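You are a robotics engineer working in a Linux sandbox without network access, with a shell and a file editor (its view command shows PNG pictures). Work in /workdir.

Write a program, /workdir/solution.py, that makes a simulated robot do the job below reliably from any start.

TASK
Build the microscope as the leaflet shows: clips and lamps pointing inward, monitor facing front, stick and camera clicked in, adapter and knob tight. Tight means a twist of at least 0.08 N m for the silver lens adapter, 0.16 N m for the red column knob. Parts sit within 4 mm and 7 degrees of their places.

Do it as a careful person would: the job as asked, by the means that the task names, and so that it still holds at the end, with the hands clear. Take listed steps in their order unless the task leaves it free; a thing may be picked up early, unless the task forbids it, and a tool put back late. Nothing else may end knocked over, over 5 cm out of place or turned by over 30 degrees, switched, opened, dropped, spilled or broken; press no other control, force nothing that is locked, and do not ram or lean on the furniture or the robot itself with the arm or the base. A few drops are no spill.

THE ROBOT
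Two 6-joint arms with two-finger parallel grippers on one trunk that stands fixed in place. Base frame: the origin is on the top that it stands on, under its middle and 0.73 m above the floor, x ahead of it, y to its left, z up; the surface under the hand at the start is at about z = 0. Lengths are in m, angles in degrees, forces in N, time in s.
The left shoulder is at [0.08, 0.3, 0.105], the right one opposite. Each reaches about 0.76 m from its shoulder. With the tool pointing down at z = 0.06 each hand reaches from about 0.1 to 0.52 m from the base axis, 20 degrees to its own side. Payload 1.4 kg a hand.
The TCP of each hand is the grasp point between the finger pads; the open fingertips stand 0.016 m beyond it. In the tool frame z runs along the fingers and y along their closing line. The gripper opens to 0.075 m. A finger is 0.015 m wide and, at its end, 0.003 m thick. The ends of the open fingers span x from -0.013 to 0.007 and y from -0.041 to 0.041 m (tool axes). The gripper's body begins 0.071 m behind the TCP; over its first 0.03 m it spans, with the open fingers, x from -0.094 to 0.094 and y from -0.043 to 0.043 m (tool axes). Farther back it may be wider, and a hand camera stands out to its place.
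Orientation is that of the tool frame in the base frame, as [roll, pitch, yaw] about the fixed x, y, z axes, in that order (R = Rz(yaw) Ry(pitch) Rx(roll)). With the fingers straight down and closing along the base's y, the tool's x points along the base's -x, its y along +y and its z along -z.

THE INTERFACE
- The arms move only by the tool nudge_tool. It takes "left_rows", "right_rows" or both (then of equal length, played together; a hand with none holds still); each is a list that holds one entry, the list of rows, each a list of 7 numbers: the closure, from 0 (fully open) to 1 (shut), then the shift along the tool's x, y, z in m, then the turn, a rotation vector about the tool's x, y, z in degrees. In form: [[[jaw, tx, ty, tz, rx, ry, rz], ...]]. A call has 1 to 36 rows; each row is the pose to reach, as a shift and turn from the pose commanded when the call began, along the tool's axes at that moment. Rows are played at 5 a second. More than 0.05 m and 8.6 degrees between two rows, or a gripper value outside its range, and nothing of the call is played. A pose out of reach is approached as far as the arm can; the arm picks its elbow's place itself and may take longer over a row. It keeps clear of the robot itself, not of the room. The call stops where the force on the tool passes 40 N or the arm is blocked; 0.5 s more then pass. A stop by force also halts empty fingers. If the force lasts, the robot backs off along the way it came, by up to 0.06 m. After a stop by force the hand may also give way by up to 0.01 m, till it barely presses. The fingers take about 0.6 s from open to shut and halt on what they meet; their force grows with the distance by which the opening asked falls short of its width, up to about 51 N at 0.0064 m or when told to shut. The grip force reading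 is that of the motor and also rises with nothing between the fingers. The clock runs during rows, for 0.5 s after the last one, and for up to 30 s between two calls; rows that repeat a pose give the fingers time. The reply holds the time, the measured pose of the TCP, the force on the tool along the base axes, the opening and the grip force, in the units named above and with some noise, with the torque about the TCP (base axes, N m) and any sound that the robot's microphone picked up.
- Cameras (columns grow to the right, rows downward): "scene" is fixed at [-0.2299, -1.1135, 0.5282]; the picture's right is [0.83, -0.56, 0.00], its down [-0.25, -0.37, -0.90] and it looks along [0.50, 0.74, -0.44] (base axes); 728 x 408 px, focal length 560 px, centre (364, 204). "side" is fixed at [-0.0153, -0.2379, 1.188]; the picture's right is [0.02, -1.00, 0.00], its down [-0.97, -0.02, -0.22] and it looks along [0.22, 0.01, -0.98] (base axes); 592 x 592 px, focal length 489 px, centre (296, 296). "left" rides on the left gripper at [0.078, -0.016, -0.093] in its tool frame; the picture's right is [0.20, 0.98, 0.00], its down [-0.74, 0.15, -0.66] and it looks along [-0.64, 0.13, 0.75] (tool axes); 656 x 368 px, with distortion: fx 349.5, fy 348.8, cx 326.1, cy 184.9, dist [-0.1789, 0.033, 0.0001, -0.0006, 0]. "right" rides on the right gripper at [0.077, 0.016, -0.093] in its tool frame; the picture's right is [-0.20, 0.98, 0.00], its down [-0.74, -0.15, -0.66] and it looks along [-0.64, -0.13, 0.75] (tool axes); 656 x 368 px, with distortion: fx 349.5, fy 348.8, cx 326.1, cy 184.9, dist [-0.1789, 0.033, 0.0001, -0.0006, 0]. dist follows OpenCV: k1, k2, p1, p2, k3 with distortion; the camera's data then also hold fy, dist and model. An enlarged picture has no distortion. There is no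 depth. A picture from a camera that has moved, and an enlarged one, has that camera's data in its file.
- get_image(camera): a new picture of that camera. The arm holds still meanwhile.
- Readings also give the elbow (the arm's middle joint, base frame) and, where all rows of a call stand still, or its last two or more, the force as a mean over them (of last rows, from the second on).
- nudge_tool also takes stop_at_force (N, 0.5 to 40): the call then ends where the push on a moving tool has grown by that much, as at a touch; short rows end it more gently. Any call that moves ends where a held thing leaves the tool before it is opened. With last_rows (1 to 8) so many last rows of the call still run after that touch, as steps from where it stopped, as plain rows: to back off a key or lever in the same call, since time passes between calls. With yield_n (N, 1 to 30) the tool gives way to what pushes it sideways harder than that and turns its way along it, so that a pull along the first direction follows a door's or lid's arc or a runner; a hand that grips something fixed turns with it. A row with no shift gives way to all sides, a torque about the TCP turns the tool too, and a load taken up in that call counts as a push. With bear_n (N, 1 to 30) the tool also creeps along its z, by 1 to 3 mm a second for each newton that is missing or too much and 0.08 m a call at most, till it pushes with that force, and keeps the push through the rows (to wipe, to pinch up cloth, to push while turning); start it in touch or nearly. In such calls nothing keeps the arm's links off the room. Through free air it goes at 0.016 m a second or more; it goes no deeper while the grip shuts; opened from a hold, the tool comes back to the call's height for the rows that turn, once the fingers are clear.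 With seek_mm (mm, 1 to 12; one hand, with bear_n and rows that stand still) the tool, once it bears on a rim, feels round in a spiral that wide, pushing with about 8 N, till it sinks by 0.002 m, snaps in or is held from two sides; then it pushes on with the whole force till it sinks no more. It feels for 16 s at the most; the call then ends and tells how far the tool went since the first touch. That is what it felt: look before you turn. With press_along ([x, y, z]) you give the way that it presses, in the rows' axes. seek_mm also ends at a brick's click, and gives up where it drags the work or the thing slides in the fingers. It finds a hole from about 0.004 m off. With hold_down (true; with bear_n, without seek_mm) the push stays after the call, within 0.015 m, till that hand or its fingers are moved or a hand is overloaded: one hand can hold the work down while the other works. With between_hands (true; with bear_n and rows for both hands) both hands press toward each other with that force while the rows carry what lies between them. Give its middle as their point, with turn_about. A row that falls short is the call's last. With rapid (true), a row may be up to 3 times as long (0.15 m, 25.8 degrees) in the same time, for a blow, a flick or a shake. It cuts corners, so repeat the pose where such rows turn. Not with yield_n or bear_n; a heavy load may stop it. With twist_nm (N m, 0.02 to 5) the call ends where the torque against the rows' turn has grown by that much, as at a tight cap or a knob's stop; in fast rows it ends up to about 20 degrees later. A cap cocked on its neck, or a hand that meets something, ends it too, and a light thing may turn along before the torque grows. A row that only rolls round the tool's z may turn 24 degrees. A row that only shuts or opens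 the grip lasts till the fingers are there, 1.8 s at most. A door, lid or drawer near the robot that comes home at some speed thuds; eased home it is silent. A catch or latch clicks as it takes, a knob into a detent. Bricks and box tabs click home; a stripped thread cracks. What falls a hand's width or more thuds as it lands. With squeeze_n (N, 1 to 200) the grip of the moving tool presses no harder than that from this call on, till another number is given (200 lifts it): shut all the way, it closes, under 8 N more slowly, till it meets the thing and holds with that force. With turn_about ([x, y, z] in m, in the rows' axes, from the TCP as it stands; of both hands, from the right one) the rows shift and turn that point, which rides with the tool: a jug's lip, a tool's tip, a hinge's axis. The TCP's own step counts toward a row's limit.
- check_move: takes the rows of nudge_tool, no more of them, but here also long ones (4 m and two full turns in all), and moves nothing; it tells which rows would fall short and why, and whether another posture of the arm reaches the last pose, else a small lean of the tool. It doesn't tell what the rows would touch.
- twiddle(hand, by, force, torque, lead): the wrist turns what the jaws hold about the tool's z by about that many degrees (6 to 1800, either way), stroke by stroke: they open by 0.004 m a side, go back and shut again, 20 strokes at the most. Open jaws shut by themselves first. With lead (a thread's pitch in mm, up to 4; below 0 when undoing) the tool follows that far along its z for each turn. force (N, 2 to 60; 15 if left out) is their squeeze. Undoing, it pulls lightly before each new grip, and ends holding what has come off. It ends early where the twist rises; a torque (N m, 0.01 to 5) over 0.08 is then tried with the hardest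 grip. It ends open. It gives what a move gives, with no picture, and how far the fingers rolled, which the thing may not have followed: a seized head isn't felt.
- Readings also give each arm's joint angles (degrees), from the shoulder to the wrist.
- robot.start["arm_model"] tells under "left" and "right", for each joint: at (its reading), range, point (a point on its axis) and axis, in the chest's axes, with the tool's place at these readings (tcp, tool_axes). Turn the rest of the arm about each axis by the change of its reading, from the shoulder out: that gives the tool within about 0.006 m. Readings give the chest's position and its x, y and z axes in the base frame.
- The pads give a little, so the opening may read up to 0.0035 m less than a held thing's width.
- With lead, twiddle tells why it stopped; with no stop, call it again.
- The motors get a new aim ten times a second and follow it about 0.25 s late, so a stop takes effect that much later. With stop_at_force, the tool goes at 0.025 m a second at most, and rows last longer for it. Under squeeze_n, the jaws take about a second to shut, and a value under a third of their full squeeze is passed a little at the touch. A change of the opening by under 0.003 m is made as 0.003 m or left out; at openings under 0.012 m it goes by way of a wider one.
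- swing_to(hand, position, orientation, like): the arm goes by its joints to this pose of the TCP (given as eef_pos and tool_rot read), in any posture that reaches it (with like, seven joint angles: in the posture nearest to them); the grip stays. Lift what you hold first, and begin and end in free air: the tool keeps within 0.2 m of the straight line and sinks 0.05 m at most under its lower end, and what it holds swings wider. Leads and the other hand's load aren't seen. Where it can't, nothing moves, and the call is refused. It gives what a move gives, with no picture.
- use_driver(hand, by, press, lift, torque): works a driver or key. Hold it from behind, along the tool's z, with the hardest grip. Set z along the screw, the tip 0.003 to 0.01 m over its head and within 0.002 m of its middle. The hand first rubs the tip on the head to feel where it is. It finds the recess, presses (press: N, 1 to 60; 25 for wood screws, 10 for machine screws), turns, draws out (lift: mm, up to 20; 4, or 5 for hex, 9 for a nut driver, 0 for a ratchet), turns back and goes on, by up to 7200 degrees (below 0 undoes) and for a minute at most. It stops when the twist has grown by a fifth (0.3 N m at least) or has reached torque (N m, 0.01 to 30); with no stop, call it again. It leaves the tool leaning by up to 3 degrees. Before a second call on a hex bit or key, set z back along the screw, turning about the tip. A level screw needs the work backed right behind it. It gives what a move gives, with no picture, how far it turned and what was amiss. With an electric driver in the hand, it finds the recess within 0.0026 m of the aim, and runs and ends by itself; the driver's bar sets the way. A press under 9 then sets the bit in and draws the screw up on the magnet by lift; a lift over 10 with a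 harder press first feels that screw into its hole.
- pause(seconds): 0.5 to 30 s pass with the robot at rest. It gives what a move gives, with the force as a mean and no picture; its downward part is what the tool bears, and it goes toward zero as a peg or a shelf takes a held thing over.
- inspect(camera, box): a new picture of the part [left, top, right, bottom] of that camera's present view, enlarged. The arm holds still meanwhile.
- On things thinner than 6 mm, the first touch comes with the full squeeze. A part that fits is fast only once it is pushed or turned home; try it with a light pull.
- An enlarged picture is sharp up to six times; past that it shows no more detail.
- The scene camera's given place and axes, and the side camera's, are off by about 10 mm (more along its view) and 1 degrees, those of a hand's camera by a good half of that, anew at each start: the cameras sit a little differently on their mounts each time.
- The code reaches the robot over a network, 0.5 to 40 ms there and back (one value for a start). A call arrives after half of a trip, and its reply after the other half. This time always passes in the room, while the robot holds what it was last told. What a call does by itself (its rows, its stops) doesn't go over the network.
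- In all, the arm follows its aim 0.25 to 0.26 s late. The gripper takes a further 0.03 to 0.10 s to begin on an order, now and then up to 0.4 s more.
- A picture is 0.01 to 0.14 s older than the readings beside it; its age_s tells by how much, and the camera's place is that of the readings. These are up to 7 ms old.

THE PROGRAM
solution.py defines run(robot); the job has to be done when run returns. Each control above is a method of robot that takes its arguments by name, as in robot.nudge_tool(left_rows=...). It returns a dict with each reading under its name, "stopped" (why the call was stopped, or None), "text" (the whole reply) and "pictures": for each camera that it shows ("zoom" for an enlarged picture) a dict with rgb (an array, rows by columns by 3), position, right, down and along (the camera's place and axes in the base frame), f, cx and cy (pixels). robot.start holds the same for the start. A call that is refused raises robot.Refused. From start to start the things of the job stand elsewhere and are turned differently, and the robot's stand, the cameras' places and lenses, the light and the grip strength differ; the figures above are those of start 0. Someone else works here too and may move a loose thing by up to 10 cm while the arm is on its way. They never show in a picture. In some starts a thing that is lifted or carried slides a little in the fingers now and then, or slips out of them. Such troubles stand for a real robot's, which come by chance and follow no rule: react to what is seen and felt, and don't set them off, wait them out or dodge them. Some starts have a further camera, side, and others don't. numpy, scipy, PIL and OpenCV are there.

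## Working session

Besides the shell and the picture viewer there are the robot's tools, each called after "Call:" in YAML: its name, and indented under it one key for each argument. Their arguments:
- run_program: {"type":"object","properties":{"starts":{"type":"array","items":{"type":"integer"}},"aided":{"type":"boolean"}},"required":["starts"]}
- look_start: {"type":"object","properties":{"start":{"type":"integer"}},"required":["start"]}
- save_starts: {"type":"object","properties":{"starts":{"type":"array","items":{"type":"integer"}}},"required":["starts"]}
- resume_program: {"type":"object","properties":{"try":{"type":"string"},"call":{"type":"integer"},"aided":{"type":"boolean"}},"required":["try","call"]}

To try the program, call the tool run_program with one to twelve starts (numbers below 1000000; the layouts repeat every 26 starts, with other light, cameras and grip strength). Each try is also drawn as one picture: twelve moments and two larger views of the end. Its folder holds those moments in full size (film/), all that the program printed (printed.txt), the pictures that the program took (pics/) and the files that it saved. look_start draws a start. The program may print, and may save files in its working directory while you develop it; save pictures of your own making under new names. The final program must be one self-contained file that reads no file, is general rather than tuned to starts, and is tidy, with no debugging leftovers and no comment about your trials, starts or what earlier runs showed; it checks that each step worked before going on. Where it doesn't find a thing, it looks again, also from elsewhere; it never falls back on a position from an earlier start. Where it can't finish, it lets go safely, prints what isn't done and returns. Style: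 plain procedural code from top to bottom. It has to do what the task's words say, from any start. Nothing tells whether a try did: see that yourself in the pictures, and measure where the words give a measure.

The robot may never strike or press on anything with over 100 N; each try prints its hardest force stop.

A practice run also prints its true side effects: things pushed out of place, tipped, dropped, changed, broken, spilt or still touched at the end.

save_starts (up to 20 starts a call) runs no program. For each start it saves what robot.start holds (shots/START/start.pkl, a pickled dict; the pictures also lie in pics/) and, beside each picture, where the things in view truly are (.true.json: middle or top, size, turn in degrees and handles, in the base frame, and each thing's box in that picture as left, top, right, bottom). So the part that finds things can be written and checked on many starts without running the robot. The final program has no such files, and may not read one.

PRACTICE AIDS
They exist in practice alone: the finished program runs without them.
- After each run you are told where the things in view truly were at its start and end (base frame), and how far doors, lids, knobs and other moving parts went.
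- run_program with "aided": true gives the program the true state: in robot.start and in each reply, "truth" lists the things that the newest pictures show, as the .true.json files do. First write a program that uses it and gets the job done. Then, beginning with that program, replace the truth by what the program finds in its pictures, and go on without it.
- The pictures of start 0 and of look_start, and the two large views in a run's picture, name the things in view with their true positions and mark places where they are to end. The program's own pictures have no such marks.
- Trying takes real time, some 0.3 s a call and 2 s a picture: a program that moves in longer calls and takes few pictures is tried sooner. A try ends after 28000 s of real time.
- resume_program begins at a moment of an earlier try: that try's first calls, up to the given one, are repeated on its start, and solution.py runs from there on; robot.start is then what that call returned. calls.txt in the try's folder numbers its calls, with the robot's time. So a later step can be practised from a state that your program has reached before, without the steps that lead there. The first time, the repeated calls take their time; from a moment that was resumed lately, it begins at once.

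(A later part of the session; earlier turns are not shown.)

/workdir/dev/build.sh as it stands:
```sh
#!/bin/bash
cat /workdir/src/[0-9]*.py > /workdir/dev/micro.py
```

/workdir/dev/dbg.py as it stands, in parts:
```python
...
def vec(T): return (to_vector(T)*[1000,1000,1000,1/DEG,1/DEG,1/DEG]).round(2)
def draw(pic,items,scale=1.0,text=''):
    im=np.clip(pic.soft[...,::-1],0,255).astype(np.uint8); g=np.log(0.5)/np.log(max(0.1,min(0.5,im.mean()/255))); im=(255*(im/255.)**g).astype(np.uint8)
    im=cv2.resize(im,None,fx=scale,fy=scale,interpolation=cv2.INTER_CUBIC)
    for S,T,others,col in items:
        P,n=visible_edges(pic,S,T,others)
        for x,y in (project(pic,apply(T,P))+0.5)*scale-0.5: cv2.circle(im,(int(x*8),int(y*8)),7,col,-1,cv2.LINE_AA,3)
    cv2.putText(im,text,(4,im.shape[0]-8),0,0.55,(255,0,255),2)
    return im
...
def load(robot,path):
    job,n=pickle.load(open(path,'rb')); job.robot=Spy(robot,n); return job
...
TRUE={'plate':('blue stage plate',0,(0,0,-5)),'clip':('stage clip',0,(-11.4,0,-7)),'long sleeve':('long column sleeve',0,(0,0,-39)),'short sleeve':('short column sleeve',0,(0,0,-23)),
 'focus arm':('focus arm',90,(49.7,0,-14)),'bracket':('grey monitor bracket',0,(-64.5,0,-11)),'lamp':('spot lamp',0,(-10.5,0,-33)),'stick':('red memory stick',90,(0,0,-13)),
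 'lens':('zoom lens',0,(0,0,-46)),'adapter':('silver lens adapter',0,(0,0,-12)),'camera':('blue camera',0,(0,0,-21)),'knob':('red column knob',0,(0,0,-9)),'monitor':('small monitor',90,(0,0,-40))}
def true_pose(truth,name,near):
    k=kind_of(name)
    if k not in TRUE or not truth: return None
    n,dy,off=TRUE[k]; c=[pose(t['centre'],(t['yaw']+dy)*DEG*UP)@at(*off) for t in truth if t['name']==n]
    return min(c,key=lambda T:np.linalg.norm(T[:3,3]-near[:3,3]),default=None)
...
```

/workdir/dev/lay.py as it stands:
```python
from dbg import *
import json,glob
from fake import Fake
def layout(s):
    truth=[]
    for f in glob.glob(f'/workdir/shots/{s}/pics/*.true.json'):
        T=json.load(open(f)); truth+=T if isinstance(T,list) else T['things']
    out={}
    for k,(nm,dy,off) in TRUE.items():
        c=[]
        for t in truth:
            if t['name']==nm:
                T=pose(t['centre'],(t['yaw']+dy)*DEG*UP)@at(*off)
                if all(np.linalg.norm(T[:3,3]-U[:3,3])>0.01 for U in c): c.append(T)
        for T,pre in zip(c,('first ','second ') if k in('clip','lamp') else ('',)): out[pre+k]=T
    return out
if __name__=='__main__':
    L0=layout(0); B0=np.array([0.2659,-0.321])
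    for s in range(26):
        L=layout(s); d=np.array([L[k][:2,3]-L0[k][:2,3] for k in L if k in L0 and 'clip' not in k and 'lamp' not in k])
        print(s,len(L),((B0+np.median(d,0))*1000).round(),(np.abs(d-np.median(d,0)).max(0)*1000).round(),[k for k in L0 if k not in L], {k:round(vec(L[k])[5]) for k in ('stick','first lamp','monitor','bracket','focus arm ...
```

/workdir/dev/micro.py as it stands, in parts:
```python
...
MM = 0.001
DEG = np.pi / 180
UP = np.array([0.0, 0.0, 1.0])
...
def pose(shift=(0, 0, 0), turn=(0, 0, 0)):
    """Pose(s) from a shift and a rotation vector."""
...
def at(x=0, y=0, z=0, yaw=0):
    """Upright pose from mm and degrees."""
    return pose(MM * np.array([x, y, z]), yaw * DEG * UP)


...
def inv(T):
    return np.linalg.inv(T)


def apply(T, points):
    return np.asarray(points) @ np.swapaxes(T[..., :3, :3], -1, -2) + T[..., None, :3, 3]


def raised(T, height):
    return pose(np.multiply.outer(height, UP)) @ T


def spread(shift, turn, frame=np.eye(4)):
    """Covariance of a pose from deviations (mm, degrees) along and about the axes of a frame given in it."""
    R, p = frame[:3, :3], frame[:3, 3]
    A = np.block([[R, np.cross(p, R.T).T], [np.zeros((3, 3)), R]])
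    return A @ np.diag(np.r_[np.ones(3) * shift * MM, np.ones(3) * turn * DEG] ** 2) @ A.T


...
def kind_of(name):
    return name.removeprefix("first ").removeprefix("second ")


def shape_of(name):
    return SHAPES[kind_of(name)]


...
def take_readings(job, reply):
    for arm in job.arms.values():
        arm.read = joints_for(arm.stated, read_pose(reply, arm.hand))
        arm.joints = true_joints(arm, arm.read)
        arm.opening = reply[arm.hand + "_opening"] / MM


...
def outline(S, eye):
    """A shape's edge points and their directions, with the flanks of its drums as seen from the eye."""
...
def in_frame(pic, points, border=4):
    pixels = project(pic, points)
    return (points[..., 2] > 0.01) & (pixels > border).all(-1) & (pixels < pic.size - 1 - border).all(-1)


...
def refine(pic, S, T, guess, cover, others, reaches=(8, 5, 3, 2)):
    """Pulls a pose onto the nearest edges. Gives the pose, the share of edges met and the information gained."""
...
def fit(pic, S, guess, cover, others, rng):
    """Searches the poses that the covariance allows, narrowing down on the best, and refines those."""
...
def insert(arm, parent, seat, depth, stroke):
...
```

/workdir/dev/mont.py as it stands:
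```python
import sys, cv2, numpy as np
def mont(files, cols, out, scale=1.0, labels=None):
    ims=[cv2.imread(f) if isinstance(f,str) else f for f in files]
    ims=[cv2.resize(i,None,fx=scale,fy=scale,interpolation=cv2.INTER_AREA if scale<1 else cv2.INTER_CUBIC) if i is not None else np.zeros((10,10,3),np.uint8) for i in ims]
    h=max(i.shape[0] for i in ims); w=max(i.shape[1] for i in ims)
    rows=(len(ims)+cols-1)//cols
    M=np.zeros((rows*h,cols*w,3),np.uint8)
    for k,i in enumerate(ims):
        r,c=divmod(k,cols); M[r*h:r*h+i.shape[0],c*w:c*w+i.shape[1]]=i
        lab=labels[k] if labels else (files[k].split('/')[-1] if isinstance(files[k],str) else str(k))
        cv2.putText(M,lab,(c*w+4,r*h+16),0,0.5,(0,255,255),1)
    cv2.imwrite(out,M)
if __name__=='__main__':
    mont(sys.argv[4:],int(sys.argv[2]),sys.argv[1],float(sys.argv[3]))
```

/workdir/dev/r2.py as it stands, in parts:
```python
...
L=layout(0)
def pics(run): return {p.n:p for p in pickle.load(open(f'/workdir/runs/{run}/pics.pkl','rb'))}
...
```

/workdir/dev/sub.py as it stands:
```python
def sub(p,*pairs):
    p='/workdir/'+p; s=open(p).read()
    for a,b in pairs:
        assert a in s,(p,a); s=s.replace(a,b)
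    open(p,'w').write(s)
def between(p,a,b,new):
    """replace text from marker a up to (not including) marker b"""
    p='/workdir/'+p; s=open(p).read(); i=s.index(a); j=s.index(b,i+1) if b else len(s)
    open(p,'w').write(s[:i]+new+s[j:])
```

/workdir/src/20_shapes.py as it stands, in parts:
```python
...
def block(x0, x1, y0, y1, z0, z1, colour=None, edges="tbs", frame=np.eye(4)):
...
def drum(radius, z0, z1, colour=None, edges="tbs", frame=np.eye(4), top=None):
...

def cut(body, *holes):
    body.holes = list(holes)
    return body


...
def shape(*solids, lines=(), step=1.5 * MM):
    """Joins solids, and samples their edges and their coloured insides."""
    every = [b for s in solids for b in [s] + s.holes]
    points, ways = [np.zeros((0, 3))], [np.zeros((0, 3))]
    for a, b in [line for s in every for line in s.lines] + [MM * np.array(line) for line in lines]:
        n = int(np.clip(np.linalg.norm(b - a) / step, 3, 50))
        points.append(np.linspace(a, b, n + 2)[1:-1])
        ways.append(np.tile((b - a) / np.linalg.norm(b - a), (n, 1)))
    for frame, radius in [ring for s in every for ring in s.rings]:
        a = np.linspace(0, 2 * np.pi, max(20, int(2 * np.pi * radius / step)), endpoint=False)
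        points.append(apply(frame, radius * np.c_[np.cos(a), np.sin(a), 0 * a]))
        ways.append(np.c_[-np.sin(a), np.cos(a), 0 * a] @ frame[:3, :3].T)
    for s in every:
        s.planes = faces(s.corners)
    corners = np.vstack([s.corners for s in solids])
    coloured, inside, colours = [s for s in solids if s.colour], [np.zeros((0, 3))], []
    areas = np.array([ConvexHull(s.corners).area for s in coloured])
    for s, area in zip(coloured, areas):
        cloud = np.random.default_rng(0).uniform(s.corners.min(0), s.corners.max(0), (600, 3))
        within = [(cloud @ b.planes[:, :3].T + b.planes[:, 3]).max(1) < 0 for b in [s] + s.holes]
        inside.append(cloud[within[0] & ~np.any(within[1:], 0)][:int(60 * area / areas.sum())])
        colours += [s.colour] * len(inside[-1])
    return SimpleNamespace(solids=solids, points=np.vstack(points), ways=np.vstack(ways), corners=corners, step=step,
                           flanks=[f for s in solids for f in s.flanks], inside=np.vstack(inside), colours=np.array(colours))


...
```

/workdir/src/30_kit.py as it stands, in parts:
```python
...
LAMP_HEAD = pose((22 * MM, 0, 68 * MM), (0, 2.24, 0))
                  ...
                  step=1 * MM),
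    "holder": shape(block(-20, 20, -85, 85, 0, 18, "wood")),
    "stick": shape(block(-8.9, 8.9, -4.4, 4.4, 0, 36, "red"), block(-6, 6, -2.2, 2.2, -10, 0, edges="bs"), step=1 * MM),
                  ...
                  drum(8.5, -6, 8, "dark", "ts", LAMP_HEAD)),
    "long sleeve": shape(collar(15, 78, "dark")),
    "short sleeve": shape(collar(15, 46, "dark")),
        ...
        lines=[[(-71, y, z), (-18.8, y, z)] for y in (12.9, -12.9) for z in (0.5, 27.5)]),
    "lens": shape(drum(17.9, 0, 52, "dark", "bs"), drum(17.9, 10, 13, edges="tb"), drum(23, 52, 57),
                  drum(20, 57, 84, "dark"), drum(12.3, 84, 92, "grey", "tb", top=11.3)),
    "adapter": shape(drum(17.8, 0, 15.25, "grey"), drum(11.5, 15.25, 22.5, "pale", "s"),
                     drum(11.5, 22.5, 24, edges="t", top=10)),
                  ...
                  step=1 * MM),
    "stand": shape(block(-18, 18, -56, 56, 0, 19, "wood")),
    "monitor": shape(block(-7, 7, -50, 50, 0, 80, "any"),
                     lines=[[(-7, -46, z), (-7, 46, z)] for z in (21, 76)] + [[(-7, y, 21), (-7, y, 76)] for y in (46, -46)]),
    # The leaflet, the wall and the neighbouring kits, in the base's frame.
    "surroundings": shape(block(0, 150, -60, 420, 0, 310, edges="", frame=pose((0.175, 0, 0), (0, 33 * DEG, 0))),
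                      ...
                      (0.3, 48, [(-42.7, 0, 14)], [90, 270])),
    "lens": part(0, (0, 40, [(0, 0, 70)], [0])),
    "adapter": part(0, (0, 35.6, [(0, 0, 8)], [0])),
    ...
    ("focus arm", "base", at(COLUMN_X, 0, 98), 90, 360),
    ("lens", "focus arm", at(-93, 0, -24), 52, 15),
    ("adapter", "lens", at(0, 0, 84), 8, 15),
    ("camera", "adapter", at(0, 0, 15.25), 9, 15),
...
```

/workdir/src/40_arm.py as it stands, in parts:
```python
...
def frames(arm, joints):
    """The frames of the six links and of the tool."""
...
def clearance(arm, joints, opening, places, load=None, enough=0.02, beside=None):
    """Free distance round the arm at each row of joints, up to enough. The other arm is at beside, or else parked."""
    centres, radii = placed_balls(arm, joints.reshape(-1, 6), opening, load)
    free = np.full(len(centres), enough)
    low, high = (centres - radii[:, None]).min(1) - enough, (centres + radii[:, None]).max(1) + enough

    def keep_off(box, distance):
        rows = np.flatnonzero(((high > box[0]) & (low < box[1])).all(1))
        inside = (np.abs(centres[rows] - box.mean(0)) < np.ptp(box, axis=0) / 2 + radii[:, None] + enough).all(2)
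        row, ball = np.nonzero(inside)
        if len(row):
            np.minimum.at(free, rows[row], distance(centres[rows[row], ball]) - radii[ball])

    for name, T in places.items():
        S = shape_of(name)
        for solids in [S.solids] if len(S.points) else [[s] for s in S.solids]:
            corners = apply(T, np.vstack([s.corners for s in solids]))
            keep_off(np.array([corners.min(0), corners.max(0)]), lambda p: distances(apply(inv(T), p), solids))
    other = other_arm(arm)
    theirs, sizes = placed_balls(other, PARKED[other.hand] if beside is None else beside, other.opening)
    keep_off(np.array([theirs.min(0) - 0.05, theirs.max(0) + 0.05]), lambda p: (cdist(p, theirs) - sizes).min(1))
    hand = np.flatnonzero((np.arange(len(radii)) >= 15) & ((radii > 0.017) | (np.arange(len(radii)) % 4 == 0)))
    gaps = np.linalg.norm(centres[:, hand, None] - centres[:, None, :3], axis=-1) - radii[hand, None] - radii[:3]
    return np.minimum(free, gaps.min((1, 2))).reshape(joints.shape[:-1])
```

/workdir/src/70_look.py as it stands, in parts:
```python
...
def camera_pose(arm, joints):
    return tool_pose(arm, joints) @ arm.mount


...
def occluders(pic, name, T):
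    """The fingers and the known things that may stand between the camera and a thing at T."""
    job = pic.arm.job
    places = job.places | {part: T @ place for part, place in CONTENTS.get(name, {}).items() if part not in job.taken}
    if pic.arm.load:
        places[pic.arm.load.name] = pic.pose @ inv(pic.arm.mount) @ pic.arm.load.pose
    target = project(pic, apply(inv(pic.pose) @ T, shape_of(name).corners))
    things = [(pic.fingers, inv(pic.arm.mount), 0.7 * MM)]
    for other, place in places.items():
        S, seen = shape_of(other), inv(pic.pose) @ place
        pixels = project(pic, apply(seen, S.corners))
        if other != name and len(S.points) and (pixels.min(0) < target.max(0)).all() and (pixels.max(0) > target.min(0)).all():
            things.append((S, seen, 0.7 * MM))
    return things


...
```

View /workdir/tmp/a.png

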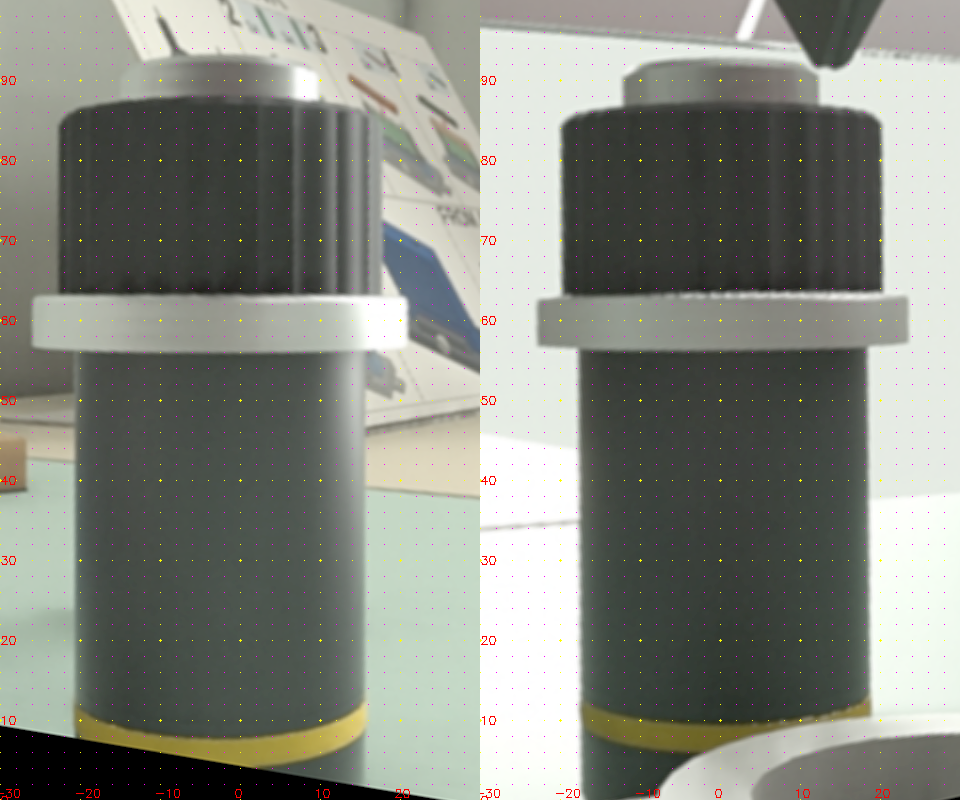

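View /workdir/tmp/b.png

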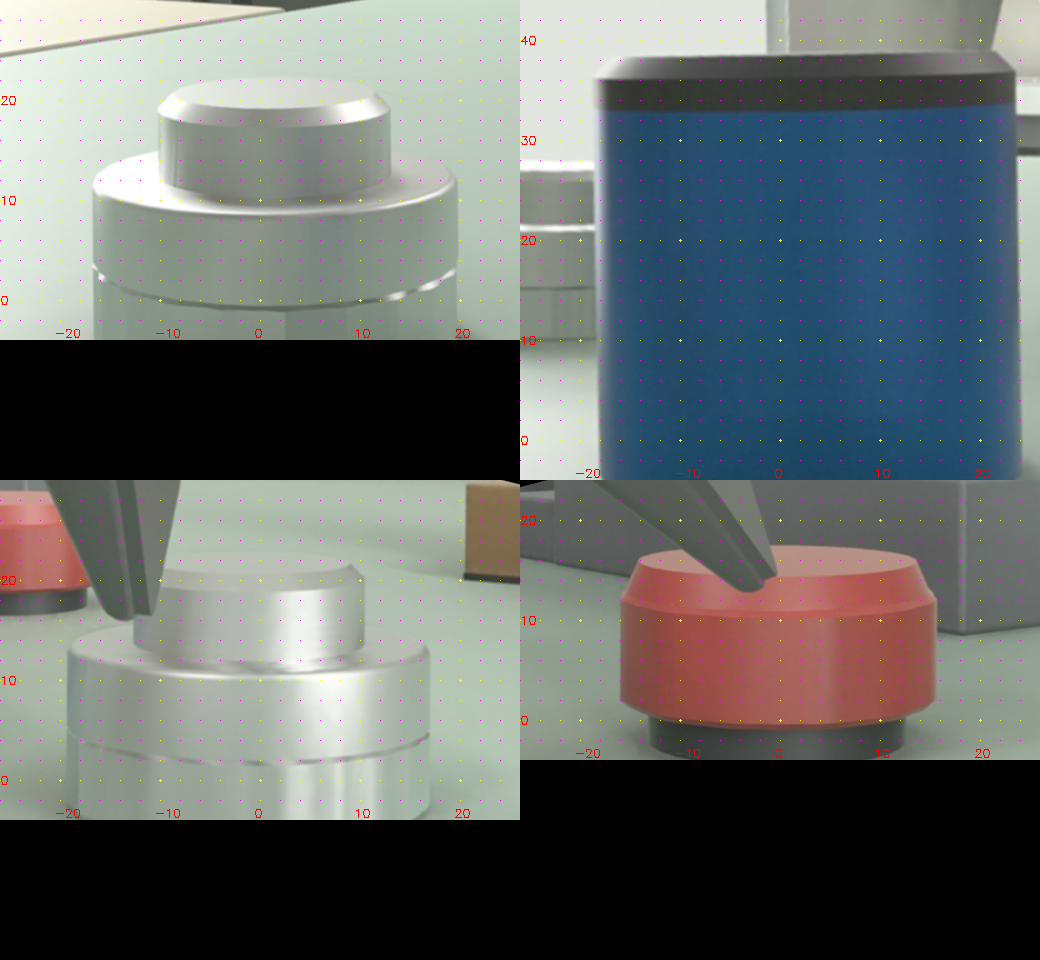

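```bash
cd /workdir; cat > dev/r3.py <<'E'
from r2 import *
P=pics('016_start0'); L['stand']=L['monitor']@at(z=-5); lamps=sorted((L['first lamp'],L['second lamp']),key=lambda T:T[1,3]); L['first lamp']=lamps[0]; L['holder']=lamps[0]@at(z=-18)
rng=np.random.default_rng(0); ims=[]
for n,names in ((133,('monitor','stand')),(135,('monitor','stand')),(137,('monitor','stand')),(143,('stand','monitor')),(160,('first lamp','holder','stick')),(162,('first lamp','holder','stick')),(151,('stick','holder','first lamp')),(155,('first lamp','holder','stick'))):
    p=P[n]; p.soft=p.soft.astype(np.float32); G=inv(p.pose)@L[names[0]]
    T,s,_=fit(p,shape_of(names[0]),G,spread(2,0.5,inv(G)),[(shape_of(k),inv(p.pose)@L[k],0) for k in names[1:]],rng); print(n,round(s,2),vec(inv(G)@T))
    D=T@inv(G); items=[(shape_of(k),D@inv(p.pose)@L[k],[(shape_of(o),D@inv(p.pose)@L[o],0) for o in names if o!=k],(0,255,255)) for k in names]
    im=draw(p,items,1.15); ims.append(im[::-1,::-1].copy() if p.pose[2,1]>0 else im)
mont(ims,2,'/workdir/tmp/a.jpg',1,['']*8)
E
cd dev; python3 r3.py
```

```text
133 0.47 [-0.54 -0.92 -4.11  0.23  0.54 -0.07]
135 0.52 [-3.42 -0.63 -5.34  0.36  0.45 -0.18]
137 0.45 [ 0.28  0.49 -6.15  0.56 -0.28  0.01]
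143 0.49 [-3.44 -2.19 -6.08  0.46  0.57 -0.22]
160 0.59 [ 0.35 -1.78  0.83  0.08 -0.1  -0.29]
162 0.45 [ 1.33 -0.33  0.39 -0.06 -0.17 -0.09]
151 0.39 [ 1.03 -1.21 -0.33 -0.1  -0.01 -0.19]
155 0.45 [ 1.11 -0.56  0.72  0.08 -0.06 -0.16]
```

View /workdir/tmp/a.jpg

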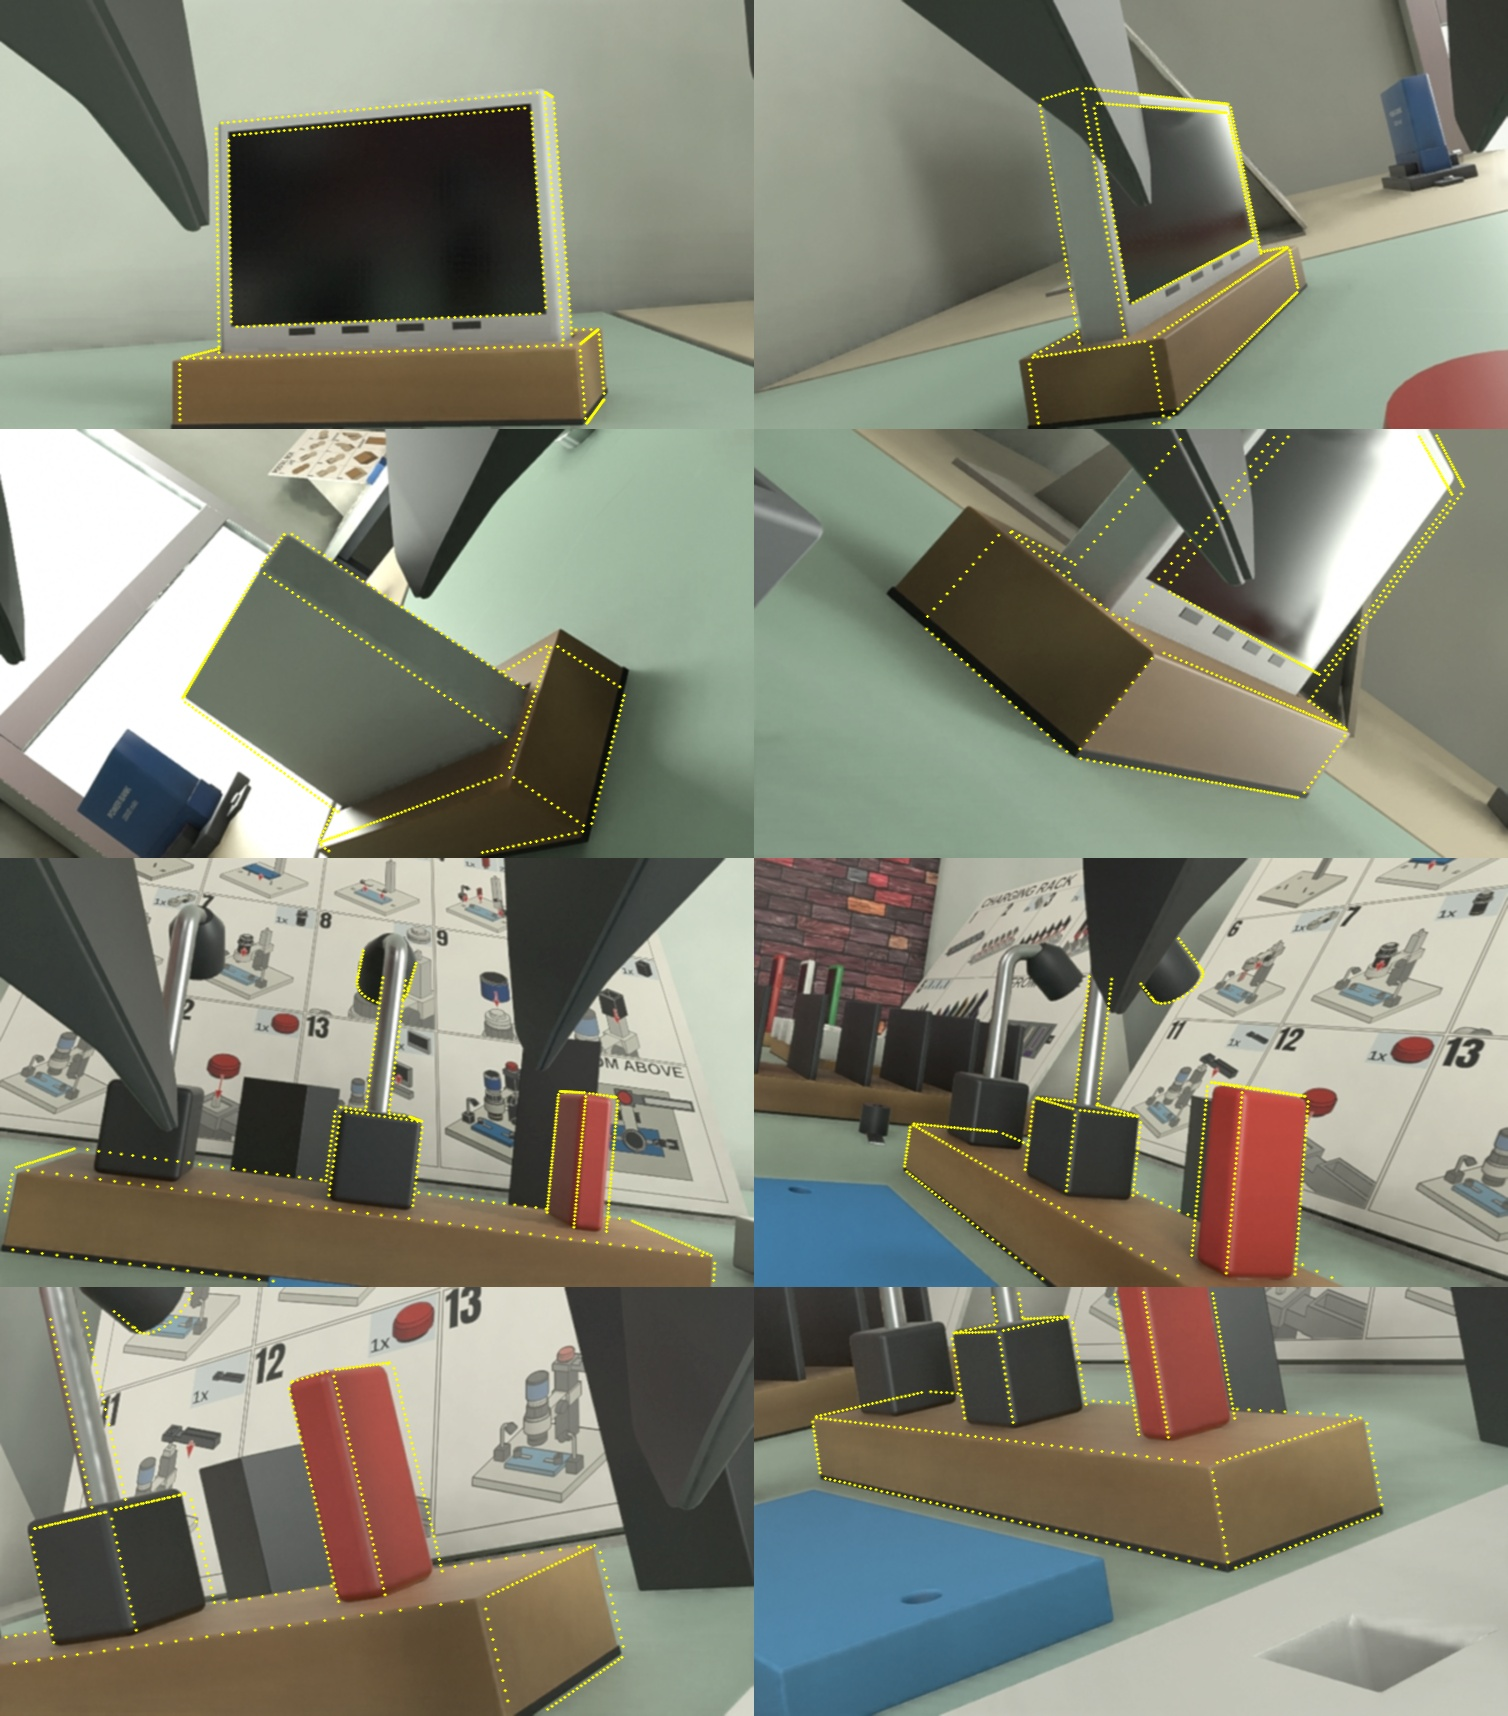

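```bash
cd /workdir; python3 - <<'E'
import sys; sys.path.insert(0,'dev')
from sub import *
sub('src/20_shapes.py',("def cut(body",'''def rounded(x, y, height, radius, colour):
    """A block with rounded edges, which show only in its outline."""
    body = block(-x, x, -y, y, 0, height, colour)
    core = block(radius - x, x - radius, radius - y, y - radius, radius, height - radius)
    ways = np.array([way for way in product((0, 1), repeat=3) if any(way)])
    ways = MM * radius * ways / np.linalg.norm(ways, axis=1, keepdims=True)
    body.corners = np.vstack([c + ways * np.sign(c - core.corners.mean(0)) for c in core.corners])
    body.lines = []
    for a, b in core.lines:
        frame = pose(a, Rotation.align_vectors([b - a], [UP])[0].as_rotvec())
        body.flanks += drum(radius, 0, np.linalg.norm(b - a) / MM, edges="s", frame=frame).flanks
    return body


def cut(body'''))
sub('src/70_look.py',("if other != name and len(S.points) and","if other != name and S.visible and"))
sub('src/40_arm.py',("[S.solids] if len(S.points) else","[S.solids] if S.visible else"))
sub('src/20_shapes.py',("""    return SimpleNamespace(solids=solids, points=np.vstack(points), ways=np.vstack(ways), corners=corners, step=step,
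                           flanks=[f for s in solids for f in s.flanks], inside=np.vstack(inside), colours=np.array(colours))""",
"""    return SimpleNamespace(solids=solids, points=np.vstack(points), ways=np.vstack(ways), corners=corners, step=step,
                           flanks=[f for s in solids for f in s.flanks], inside=np.vstack(inside), colours=np.array(colours),
                           visible=bool(colours))"""))
E
cd dev; sh build.sh; cat > r4.py <<'E'
from r2 import *
import warnings; warnings.simplefilter('ignore')
job,n=pickle.load(open('/workdir/runs/014_start0/surveyed.pkl','rb'))
L['stand']=L['monitor']@at(z=-5); lamps=sorted((L['first lamp'],L['second lamp']),key=lambda T:T[1,3]); L['first lamp']=lamps[0]; L['holder']=lamps[0]@at(z=-18)
M={'stick':(lambda p:shape(rounded(9,4.5,p['h'],p['r'],'red'),block(-p['px'],p['px'],-p['py'],p['py'],-p['d'],0,edges='bs'),step=MM),dict(h=36,r=2,px=6,py=2.2,d=10)),
 'lamp':(lambda p:shape(rounded(p['w'],p['w'],p['h'],p['r'],'dark'),block(-p['p'],p['p'],-p['p'],p['p'],-p['d'],0,edges='bs'),drum(p['n'],p['h'],p['top'],edges='s'),drum(p['hr'],p['h0'],p['h1'],'dark','ts',pose((p['hx']*MM,0,p['hz']*MM),(0,2.24+0.1*p['a'],0)))),
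     dict(w=11,h=22.5,r=2,p=5.8,d=12,n=2.8,top=62,hr=8.5,h0=-3,h1=8,hx=22,hz=68,a=0)),
 'monitor':(lambda p:shape(rounded(7,50,80,p['r'],'any'),lines=[[(-7.2,-p['y'],z),(-7.2,p['y'],z)] for z in (p['z0'],p['z1'])]+[[(-7.2,y,p['z0']),(-7.2,y,p['z1'])] for y in (p['y'],-p['y'])]),dict(r=2,y=46,z0=21,z1=76)),
 'stand':(lambda p:shape(block(-p['x'],p['x'],-p['y'],p['y'],p['z'],18,'wood')),dict(x=22,y=57,z=1.0)),
 'holder':(lambda p:shape(block(-p['x'],p['x'],-p['y'],p['y'],p['z'],18,'wood')),dict(x=20,y=85,z=1.0))}
def views(kind):
    out=[]
    for run in ('016_start0','015_start0','014_start0','014_start3'):
        for p in pics(run).values():
            for name,T in p.places.items():
                if kind_of(name)!=kind: continue
                held=p.load and p.load.name==name
                if held: T=p.pose@inv(p.mount)@p.load.pose
                else:
                    W=true_pose(p.truth,name,T) if kind in TRUE else L[kind] if run[-1]=='0' else None
                    if W is None or np.linalg.norm(W[:3,3]-T[:3,3])>0.012 or p.n>300: continue
                    T=W
                C=apply(inv(p.pose)@T,shape_of(name).corners)
                if in_frame(p,C).mean()<(0.6 if held else 0.85) or p.f/C[:,2].mean()<(3200 if kind in('stick','lamp') else 2000): continue
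                p=copy.copy(p); p.soft=p.soft.astype(np.float32); p.maps={}; p.arm=SimpleNamespace(job=SimpleNamespace(places=dict(p.places),taken=[]),load=p.load,mount=p.mount)
                p.arm.job.places.update({'stand':L['stand'],'monitor':L['monitor']} if run[-1]=='0' else {})
                out.append([p,inv(p.pose)@T,occluders(p,name,T),held])
    return out
rng=np.random.default_rng(0)
for kind in sys.argv[1:]:
    make,par=M[kind]; V=views(kind); V=[V[i] for i in sorted(rng.permutation(len(V))[:24])]; S=make(par)
    for v in V:
        v.append(spread(1.5 if v[3] else 2.5,0.5,inv(v[1]))+spread(1,0.5)); T,s,_=fit(v[0],S,v[1],v[4],v[2],rng); v+=[T,s]; v[0].maps={}
    V=[v for v in V if v[6]>0.3]
    def score(par,keep=False):
        S=make(par); R=[refine(v[0],S,v[5],v[1],v[4],v[2],(3,2)) for v in V]
        if keep:
            for v,r in zip(V,R): v[5],v[6]=r[:2]
        return np.mean([r[1] for r in R])
    best=score(par); print(kind,len(V),round(best,3))
    for step in (0.8,0.4,0.2):
        for k in par:
            for d in (step,-step):
                for _ in range(4):
                    t=dict(par,**{k:par[k]+d}); s=score(t)
                    if s>best+0.0005: par=t; best=score(par,True)
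                    else: break
    print(round(best,3),{k:round(v,1) for k,v in par.items()})
    for v in V: print('  ',v[0].n,v[3] and 'held',round(v[6],2),vec(inv(v[1])@v[5]).round(1)) if kind=='stick' else 0
    mont([draw(v[0],[(make(par),v[5],v[2],(0,255,255))],1,f'{v[0].n} {v[6]:.2f}') for v in V[::max(1,len(V)//6)][:6]],3,f'/workdir/tmp/fit_{kind}.jpg',0.75,['']*6)
E
(timeout 560 python3 r4.py stick monitor stand > ../tmp/a.txt 2>&1 &) ; timeout 560 python3 r4.py lamp holder; sleep 5; cat ../tmp/a.txt
```

```text
lamp 24 0.527
0.68 {'w': 11, 'h': 24.1, 'r': 1.8, 'p': 5.8, 'd': 12.4, 'n': 3.2, 'top': 64.0, 'hr': 8.5, 'h0': -1.4, 'h1': 7.0, 'hx': 22.0, 'hz': 68, 'a': 0}
holder 2 0.532
0.658 {'x': 20.8, 'y': 85.4, 'z': 1.8}
stick 24 0.654
0.662 {'h': 36.2, 'r': 2, 'px': 5.4, 'py': 2.2, 'd': 9.6}
   149 None 0.87 [-1.   0.8 -0.3 -0.1  0.1  0.2]
   151 None 0.86 [ 1.1 -0.3 -0.2 -0.   0.   0. ]
   153 None 0.69 [-0.8  0.4  0.5  0.  -0.1 -0. ]
   173 False 0.69 [ 2.1 -0.  -0.8 -0.1 -0.1  0.1]
   229 None 0.68 [ 0.3 -1.7 -0.4 -0.2  0.  -0.1]
   240 held 0.7 [-0.2  0.2  0.1  0.1 -0.  -0. ]
   244 held 0.66 [-0.8 -0.   0.1  0.3 -0.  -0. ]
   252 held 0.57 [-0.7 -0.  -0.1  0.2  0.   0.1]
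   113 None 0.73 [ 1.3  0.3 -1.8 -0.   0.  -0.2]
   115 None 0.8 [ 2.1 -1.7 -1.8 -0.1  0.  -0.2]
   120 False 0.84 [ 1.8 -1.8 -1.5 -0.1  0.1 -0.2]
   256 None 0.45 [ 0.9  0.5 -0.4  0.1 -0.   0.1]
   235 None 0.65 [ 0.2 -0.4 -0.2 -0.1 -0.   0.1]
   241 held 0.66 [ 0.2 -0.   1.2 -0.  -0.2 -0.1]
   243 held 0.76 [-0.7 -0.2  0.6  0.  -0.  -0.1]
   245 held 0.6 [-0.2  0.1 -0.2  0.1 -0.  -0.1]
   252 held 0.57 [-0.6 -0.  -0.3  0.1  0.  -0.1]
   269 held 0.62 [-1.  -0.2  0.3  0.1  0.  -0. ]
   255 None 0.61 [ 0.4 -0.9  0.  -0.1 -0.1  0.4]
   266 held 0.55 [-0.4 -0.5  1.2  0.  -0.2 -0.1]
   270 held 0.59 [-0.   0.2 -0.9  0.1  0.1  0.1]
   288 held 0.53 [-0.3  0.3 -0.6  0.2  0.1  0.2]
   291 held 0.56 [ 0.2  0.4 -0.6  0.2  0.1  0.2]
   303 held 0.67 [-0.5  0.3 -0.3  0.1  0.1  0.1]
monitor 3 0.726
0.755 {'r': 2, 'y': 46, 'z0': 21.2, 'z1': 77.4}
stand 6 0.575
0.676 {'x': 21.6, 'y': 56.0, 'z': 0.2}
```

```bash
cd /workdir/tmp; python3 ../dev/mont.py a.jpg 1 1 fit_lamp.jpg fit_stick.jpg fit_stand.jpg
```

```text
(no output)
```

View /workdir/tmp/a.jpg

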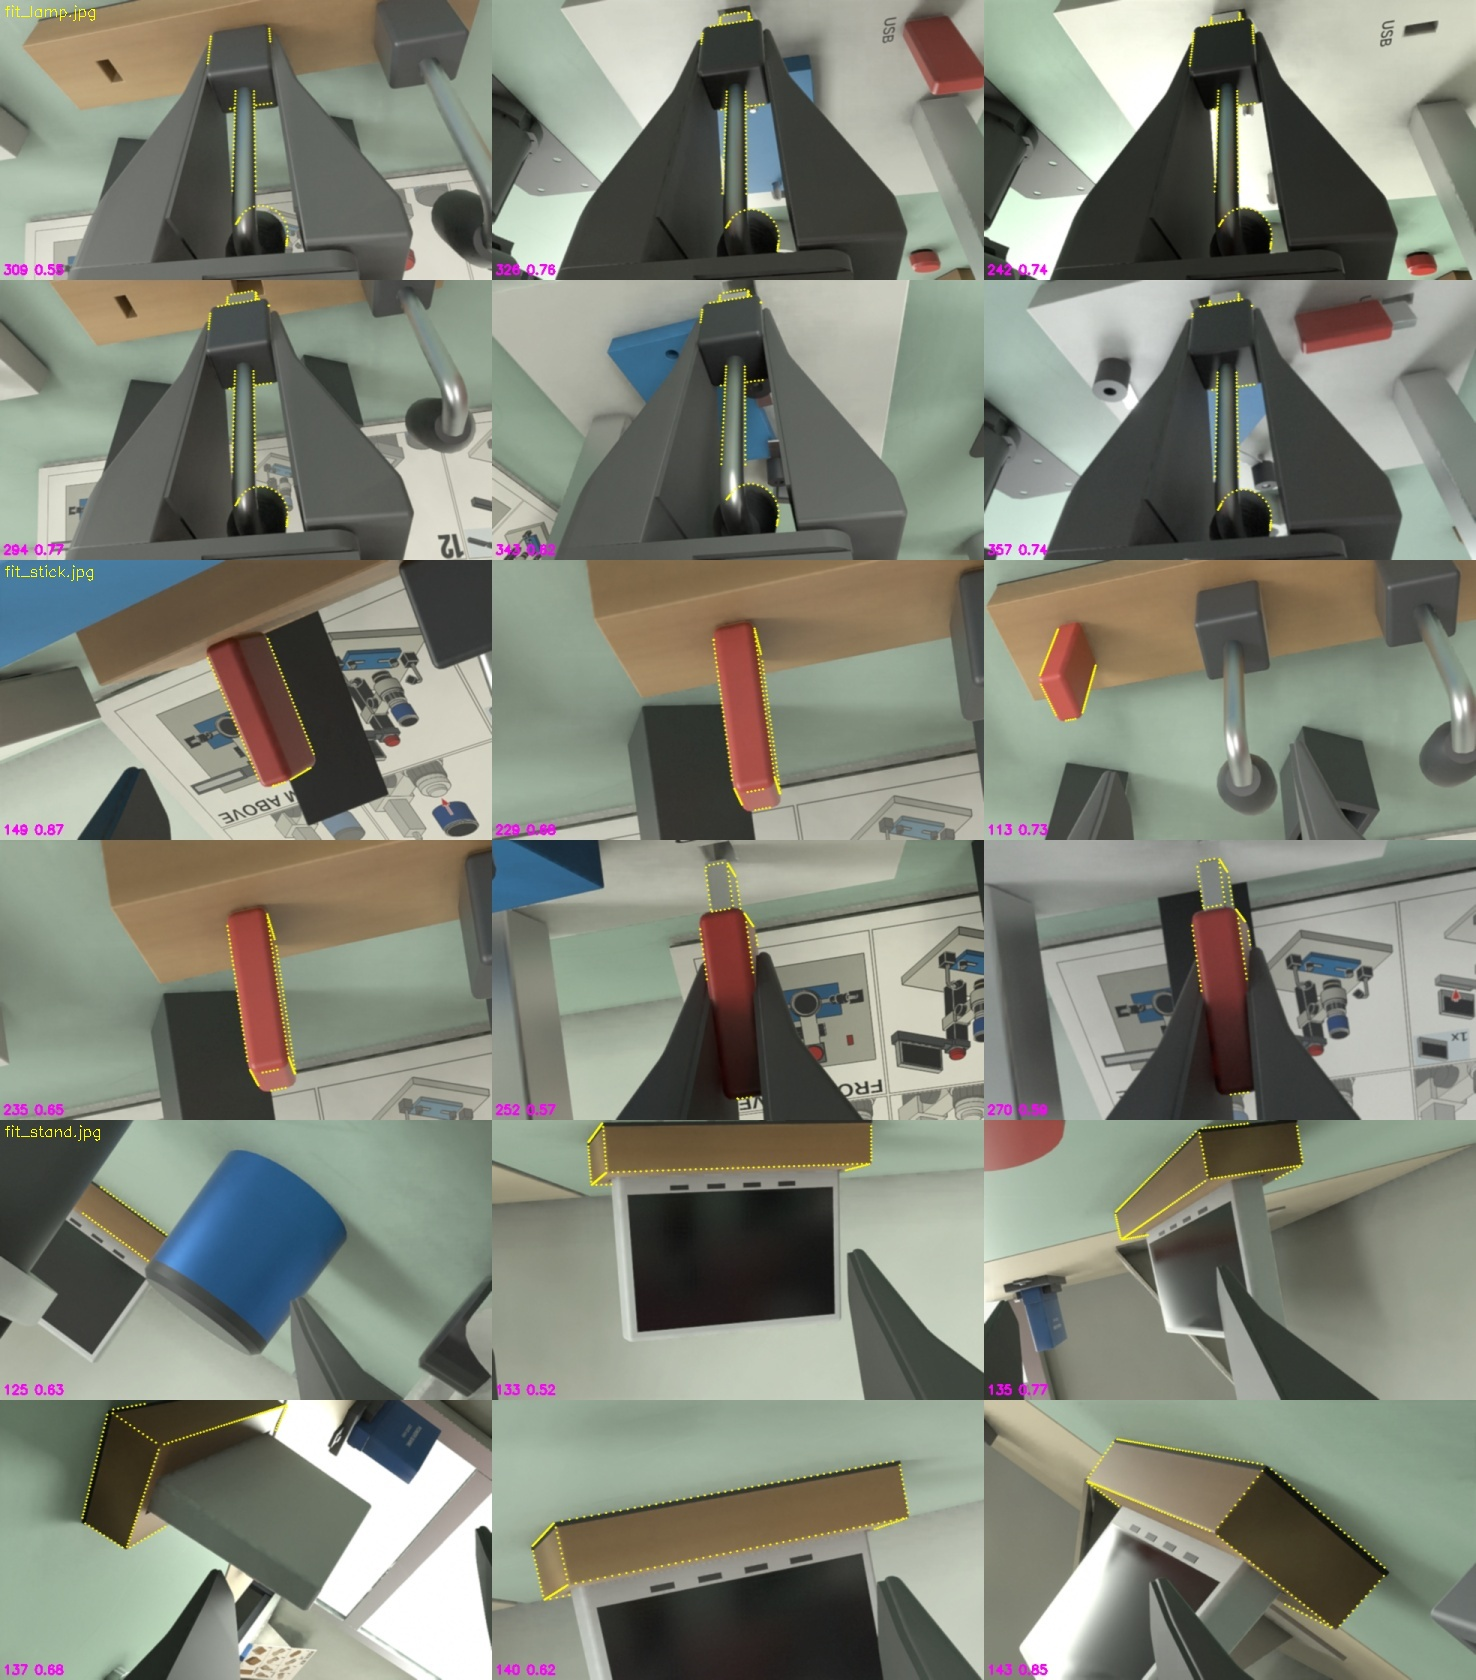

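```bash
cd /workdir; python3 - <<'E'
import sys; sys.path.insert(0,'dev')
from sub import *
between('src/30_kit.py','    "holder": shape(','    "long sleeve": shape','''    "holder": shape(block(-21, 21, -85.4, 85.4, 0, 18, "wood")),
    "stick": shape(rounded(9, 4.5, 36, 2, "red"), block(-5.7, 5.7, -2.2, 2.2, -10, 0, edges="bs"), step=1 * MM),
    "lamp": shape(rounded(11, 11, 24, 1.9, "dark"), block(-5.8, 5.8, -5.8, 5.8, -12, 0, edges="bs"),
                  drum(3.1, 24, 64, edges="s"), block(-3, 18, -3, 3, 66, 78, edges=""),
                  drum(8.5, -1.5, 7, "dark", "ts", LAMP_HEAD), drum(4, -7, -1.5, edges="", frame=LAMP_HEAD, top=8.5)),
''')
between('src/30_kit.py','    "lens": shape(','    "adapter": shape','''    "lens": shape(drum(18, 0, 56.5, "dark", "bs"), drum(18, 9.5, 12.5, edges="tb"), drum(23, 56.5, 62.5),
                  drum(20, 62.5, 84, "dark", "bs"), drum(20, 84, 85.6, edges="t", top=19),
                  drum(12.1, 86, 91.7, "grey", top=12)),
''')
between('src/30_kit.py','    "stand": shape(','    # The leaflet, the wall','''    "stand": shape(block(-21.8, 21.8, -56, 56, 0, 18, "wood")),
    "monitor": shape(rounded(7, 50, 80, 2, "any"), lines=[[(-7.2, -46, z), (-7.2, 46, z)] for z in (21.2, 77.2)]
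                     + [[(-7.2, y, 21.2), (-7.2, y, 77.2)] for y in (46, -46)]),
''')
sub('src/30_kit.py',('(0, 40, [(0, 0, 70)], [0])','(0, 40, [(0, 0, 78)], [0])'),('at(-93, 0, -24), 52','at(-93, 0, -28.5), 56.5'),('at(0, 0, 84), 8,','at(0, 0, 86), 6,'))
sub('src/70_look.py',("""            things.append((S, seen, 0.7 * MM))""","""            things.append((S, inv(pic.pose) @ raised(place, -2 * MM), 0.5 * MM))"""),
('''"""The fingers and the known things that may stand between the camera and a thing at T."""''','''"""The fingers and the known things that may hide a thing at T, the latter set low to spare edges that rest on them."""'''))
E
cd dev; sh build.sh; cat > q1.py <<'E'
from dbg import *
job,n=pickle.load(open('/workdir/runs/014_start3/held0.pkl','rb')); log=pickle.load(open('/workdir/runs/014_start3/log.pkl','rb')); arm=job.arms['right']
for n,k,kw,r in log:
    if 126<n<142 and k=='nudge_tool':
        take_readings(job,r); print(n,len(kw['right_rows'][0]),r['right_joint angles'],(arm.read/DEG).round(1),r['right_eef_pos'],r['right_tool_rot'],r['right_elbow'],[l for l in r['text'].split('\n') if 'reach' in l or 'allow' in l])
F=frames(arm,arm.joints); print(F[:,:3,3]*1000, camera_pose(arm,arm.joints)[:3,3]*1000)
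E
python3 q1.py | cut -c1-330
```

```text
127 25 [63.6, -37.0, 0.0, 146.9, 43.3, 72.8, -34.1] [ 63.6 -37.   56.9 -46.7 -17.2 -34.1] [0.1203, -0.1207, 0.058] [-177.8, 31.4, -77.6] [-0.0021, -0.424, 0.3162] ["right hand out of reach, approached as far as the arm can: row 24 (row 24: the arm would meet the robot's body; short by 0.015 m and 3.0 degrees)", "right joints all
129 2 [63.5, -37.0, 0.0, 147.0, 43.3, 72.7, -34.1] [ 63.5 -37.   56.9 -46.7 -17.2 -34. ] [0.1205, -0.1208, 0.058] [-177.8, 31.4, -77.7] [-0.0021, -0.424, 0.3162] ["right hand out of reach, approached as far as the arm can: row 1 (row 1: the arm would meet the robot's body; short by 0.007 m and 1.0 degrees)", "right joints allow 
131 5 [65.9, -30.7, 0.0, 153.3, 32.6, 73.0, -31.6] [ 66.  -30.7  63.3 -57.4 -17.  -31.5] [0.1133, -0.1149, 0.0175] [179.6, 29.8, -78.8] [0.0131, -0.4049, 0.3321] ["right joints allow a turn about the tool's z of: [0.0, -40.0]"]
132 1 [66.5, -30.6, 0.0, 153.3, 32.6, 73.2, -31.5] [ 66.6 -30.5  63.3 -57.3 -16.9 -31.5] [0.1116, -0.1152, 0.0167] [179.5, 29.5, -78.4] [0.0142, -0.4049, 0.3318] ["right joints allow a turn about the tool's z of: [0.0, -20.0]"]
133 1 [66.3, -30.6, 0.0, 153.3, 32.7, 72.9, -31.5] [ 66.3 -30.6  63.3 -57.3 -17.2 -31.5] [0.1116, -0.1153, 0.0169] [179.3, 29.7, -78.6] [0.0142, -0.4049, 0.3318] ["right joints allow a turn about the tool's z of: [0.0, -30.0]"]
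134 1 [66.5, -30.9, 0.0, 153.3, 32.7, 72.9, -31.3] [ 66.5 -31.   63.3 -57.3 -17.  -31.2] [0.1113, -0.1147, 0.018] [179.5, 29.9, -78.6] [0.014, -0.4059, 0.3311] ["right joints allow a turn about the tool's z of: [0.0, -30.0]"]
135 1 [66.3, -30.9, 0.0, 153.3, 32.8, 73.0, -31.8] [ 66.4 -30.8  63.3 -57.2 -17.  -31.8] [0.1119, -0.1153, 0.0174] [179.6, 29.7, -78.2] [0.014, -0.406, 0.332] ["right joints allow a turn about the tool's z of: [0.0, -30.0]"]
136 1 [66.6, -30.9, 0.0, 153.3, 33.3, 73.1, -31.5] [ 66.7 -30.9  63.3 -56.7 -16.9 -31.5] [0.1103, -0.1171, 0.0169] [179.3, 29.3, -78.4] [0.014, -0.406, 0.332] ["right joints allow a turn about the tool's z of: [0.0, -20.0]"]
137 1 [66.4, -30.8, 0.0, 153.3, 33.3, 72.9, -31.5] [ 66.3 -30.8  63.3 -56.7 -17.1 -31.5] [0.1106, -0.1173, 0.0168] [179.0, 29.3, -78.7] [0.0141, -0.405, 0.332] ["right joints allow a turn about the tool's z of: [0.0, -40.0]"]
138 3 [66.6, -30.7, 0.0, 153.3, 33.1, 72.9, -31.4] [ 66.6 -30.7  63.2 -56.9 -17.1 -31.4] [0.1102, -0.1163, 0.017] [179.1, 29.4, -78.5] [0.0141, -0.405, 0.332] ["right joints allow a turn about the tool's z of: [0.0, -60.0]"]
140 7 [66.3, -32.6, 0.0, 151.1, 37.7, 72.9, -31.6] [ 66.3 -32.7  61.2 -52.3 -17.1 -31.6] [0.1091, -0.121, 0.0286] [178.8, 29.0, -78.8] [0.011, -0.4117, 0.327] ["right hand out of reach, approached as far as the arm can: row 5 (row 5: the arm would meet the robot's body; short by 0.007 m and 0.0 degrees)", "right joints allow a t
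[[  54.167 -302.399  107.632]
 [  62.171 -284.071  107.77 ]
 [   2.571 -414.424  329.472]
 [ 100.775 -191.36   264.485]
 [ 113.949 -163.045  197.397]
 [ 113.949 -163.045  197.397]
 [ 104.391 -120.177   31.176]] [ 107.161 -228.722   74.603]
```

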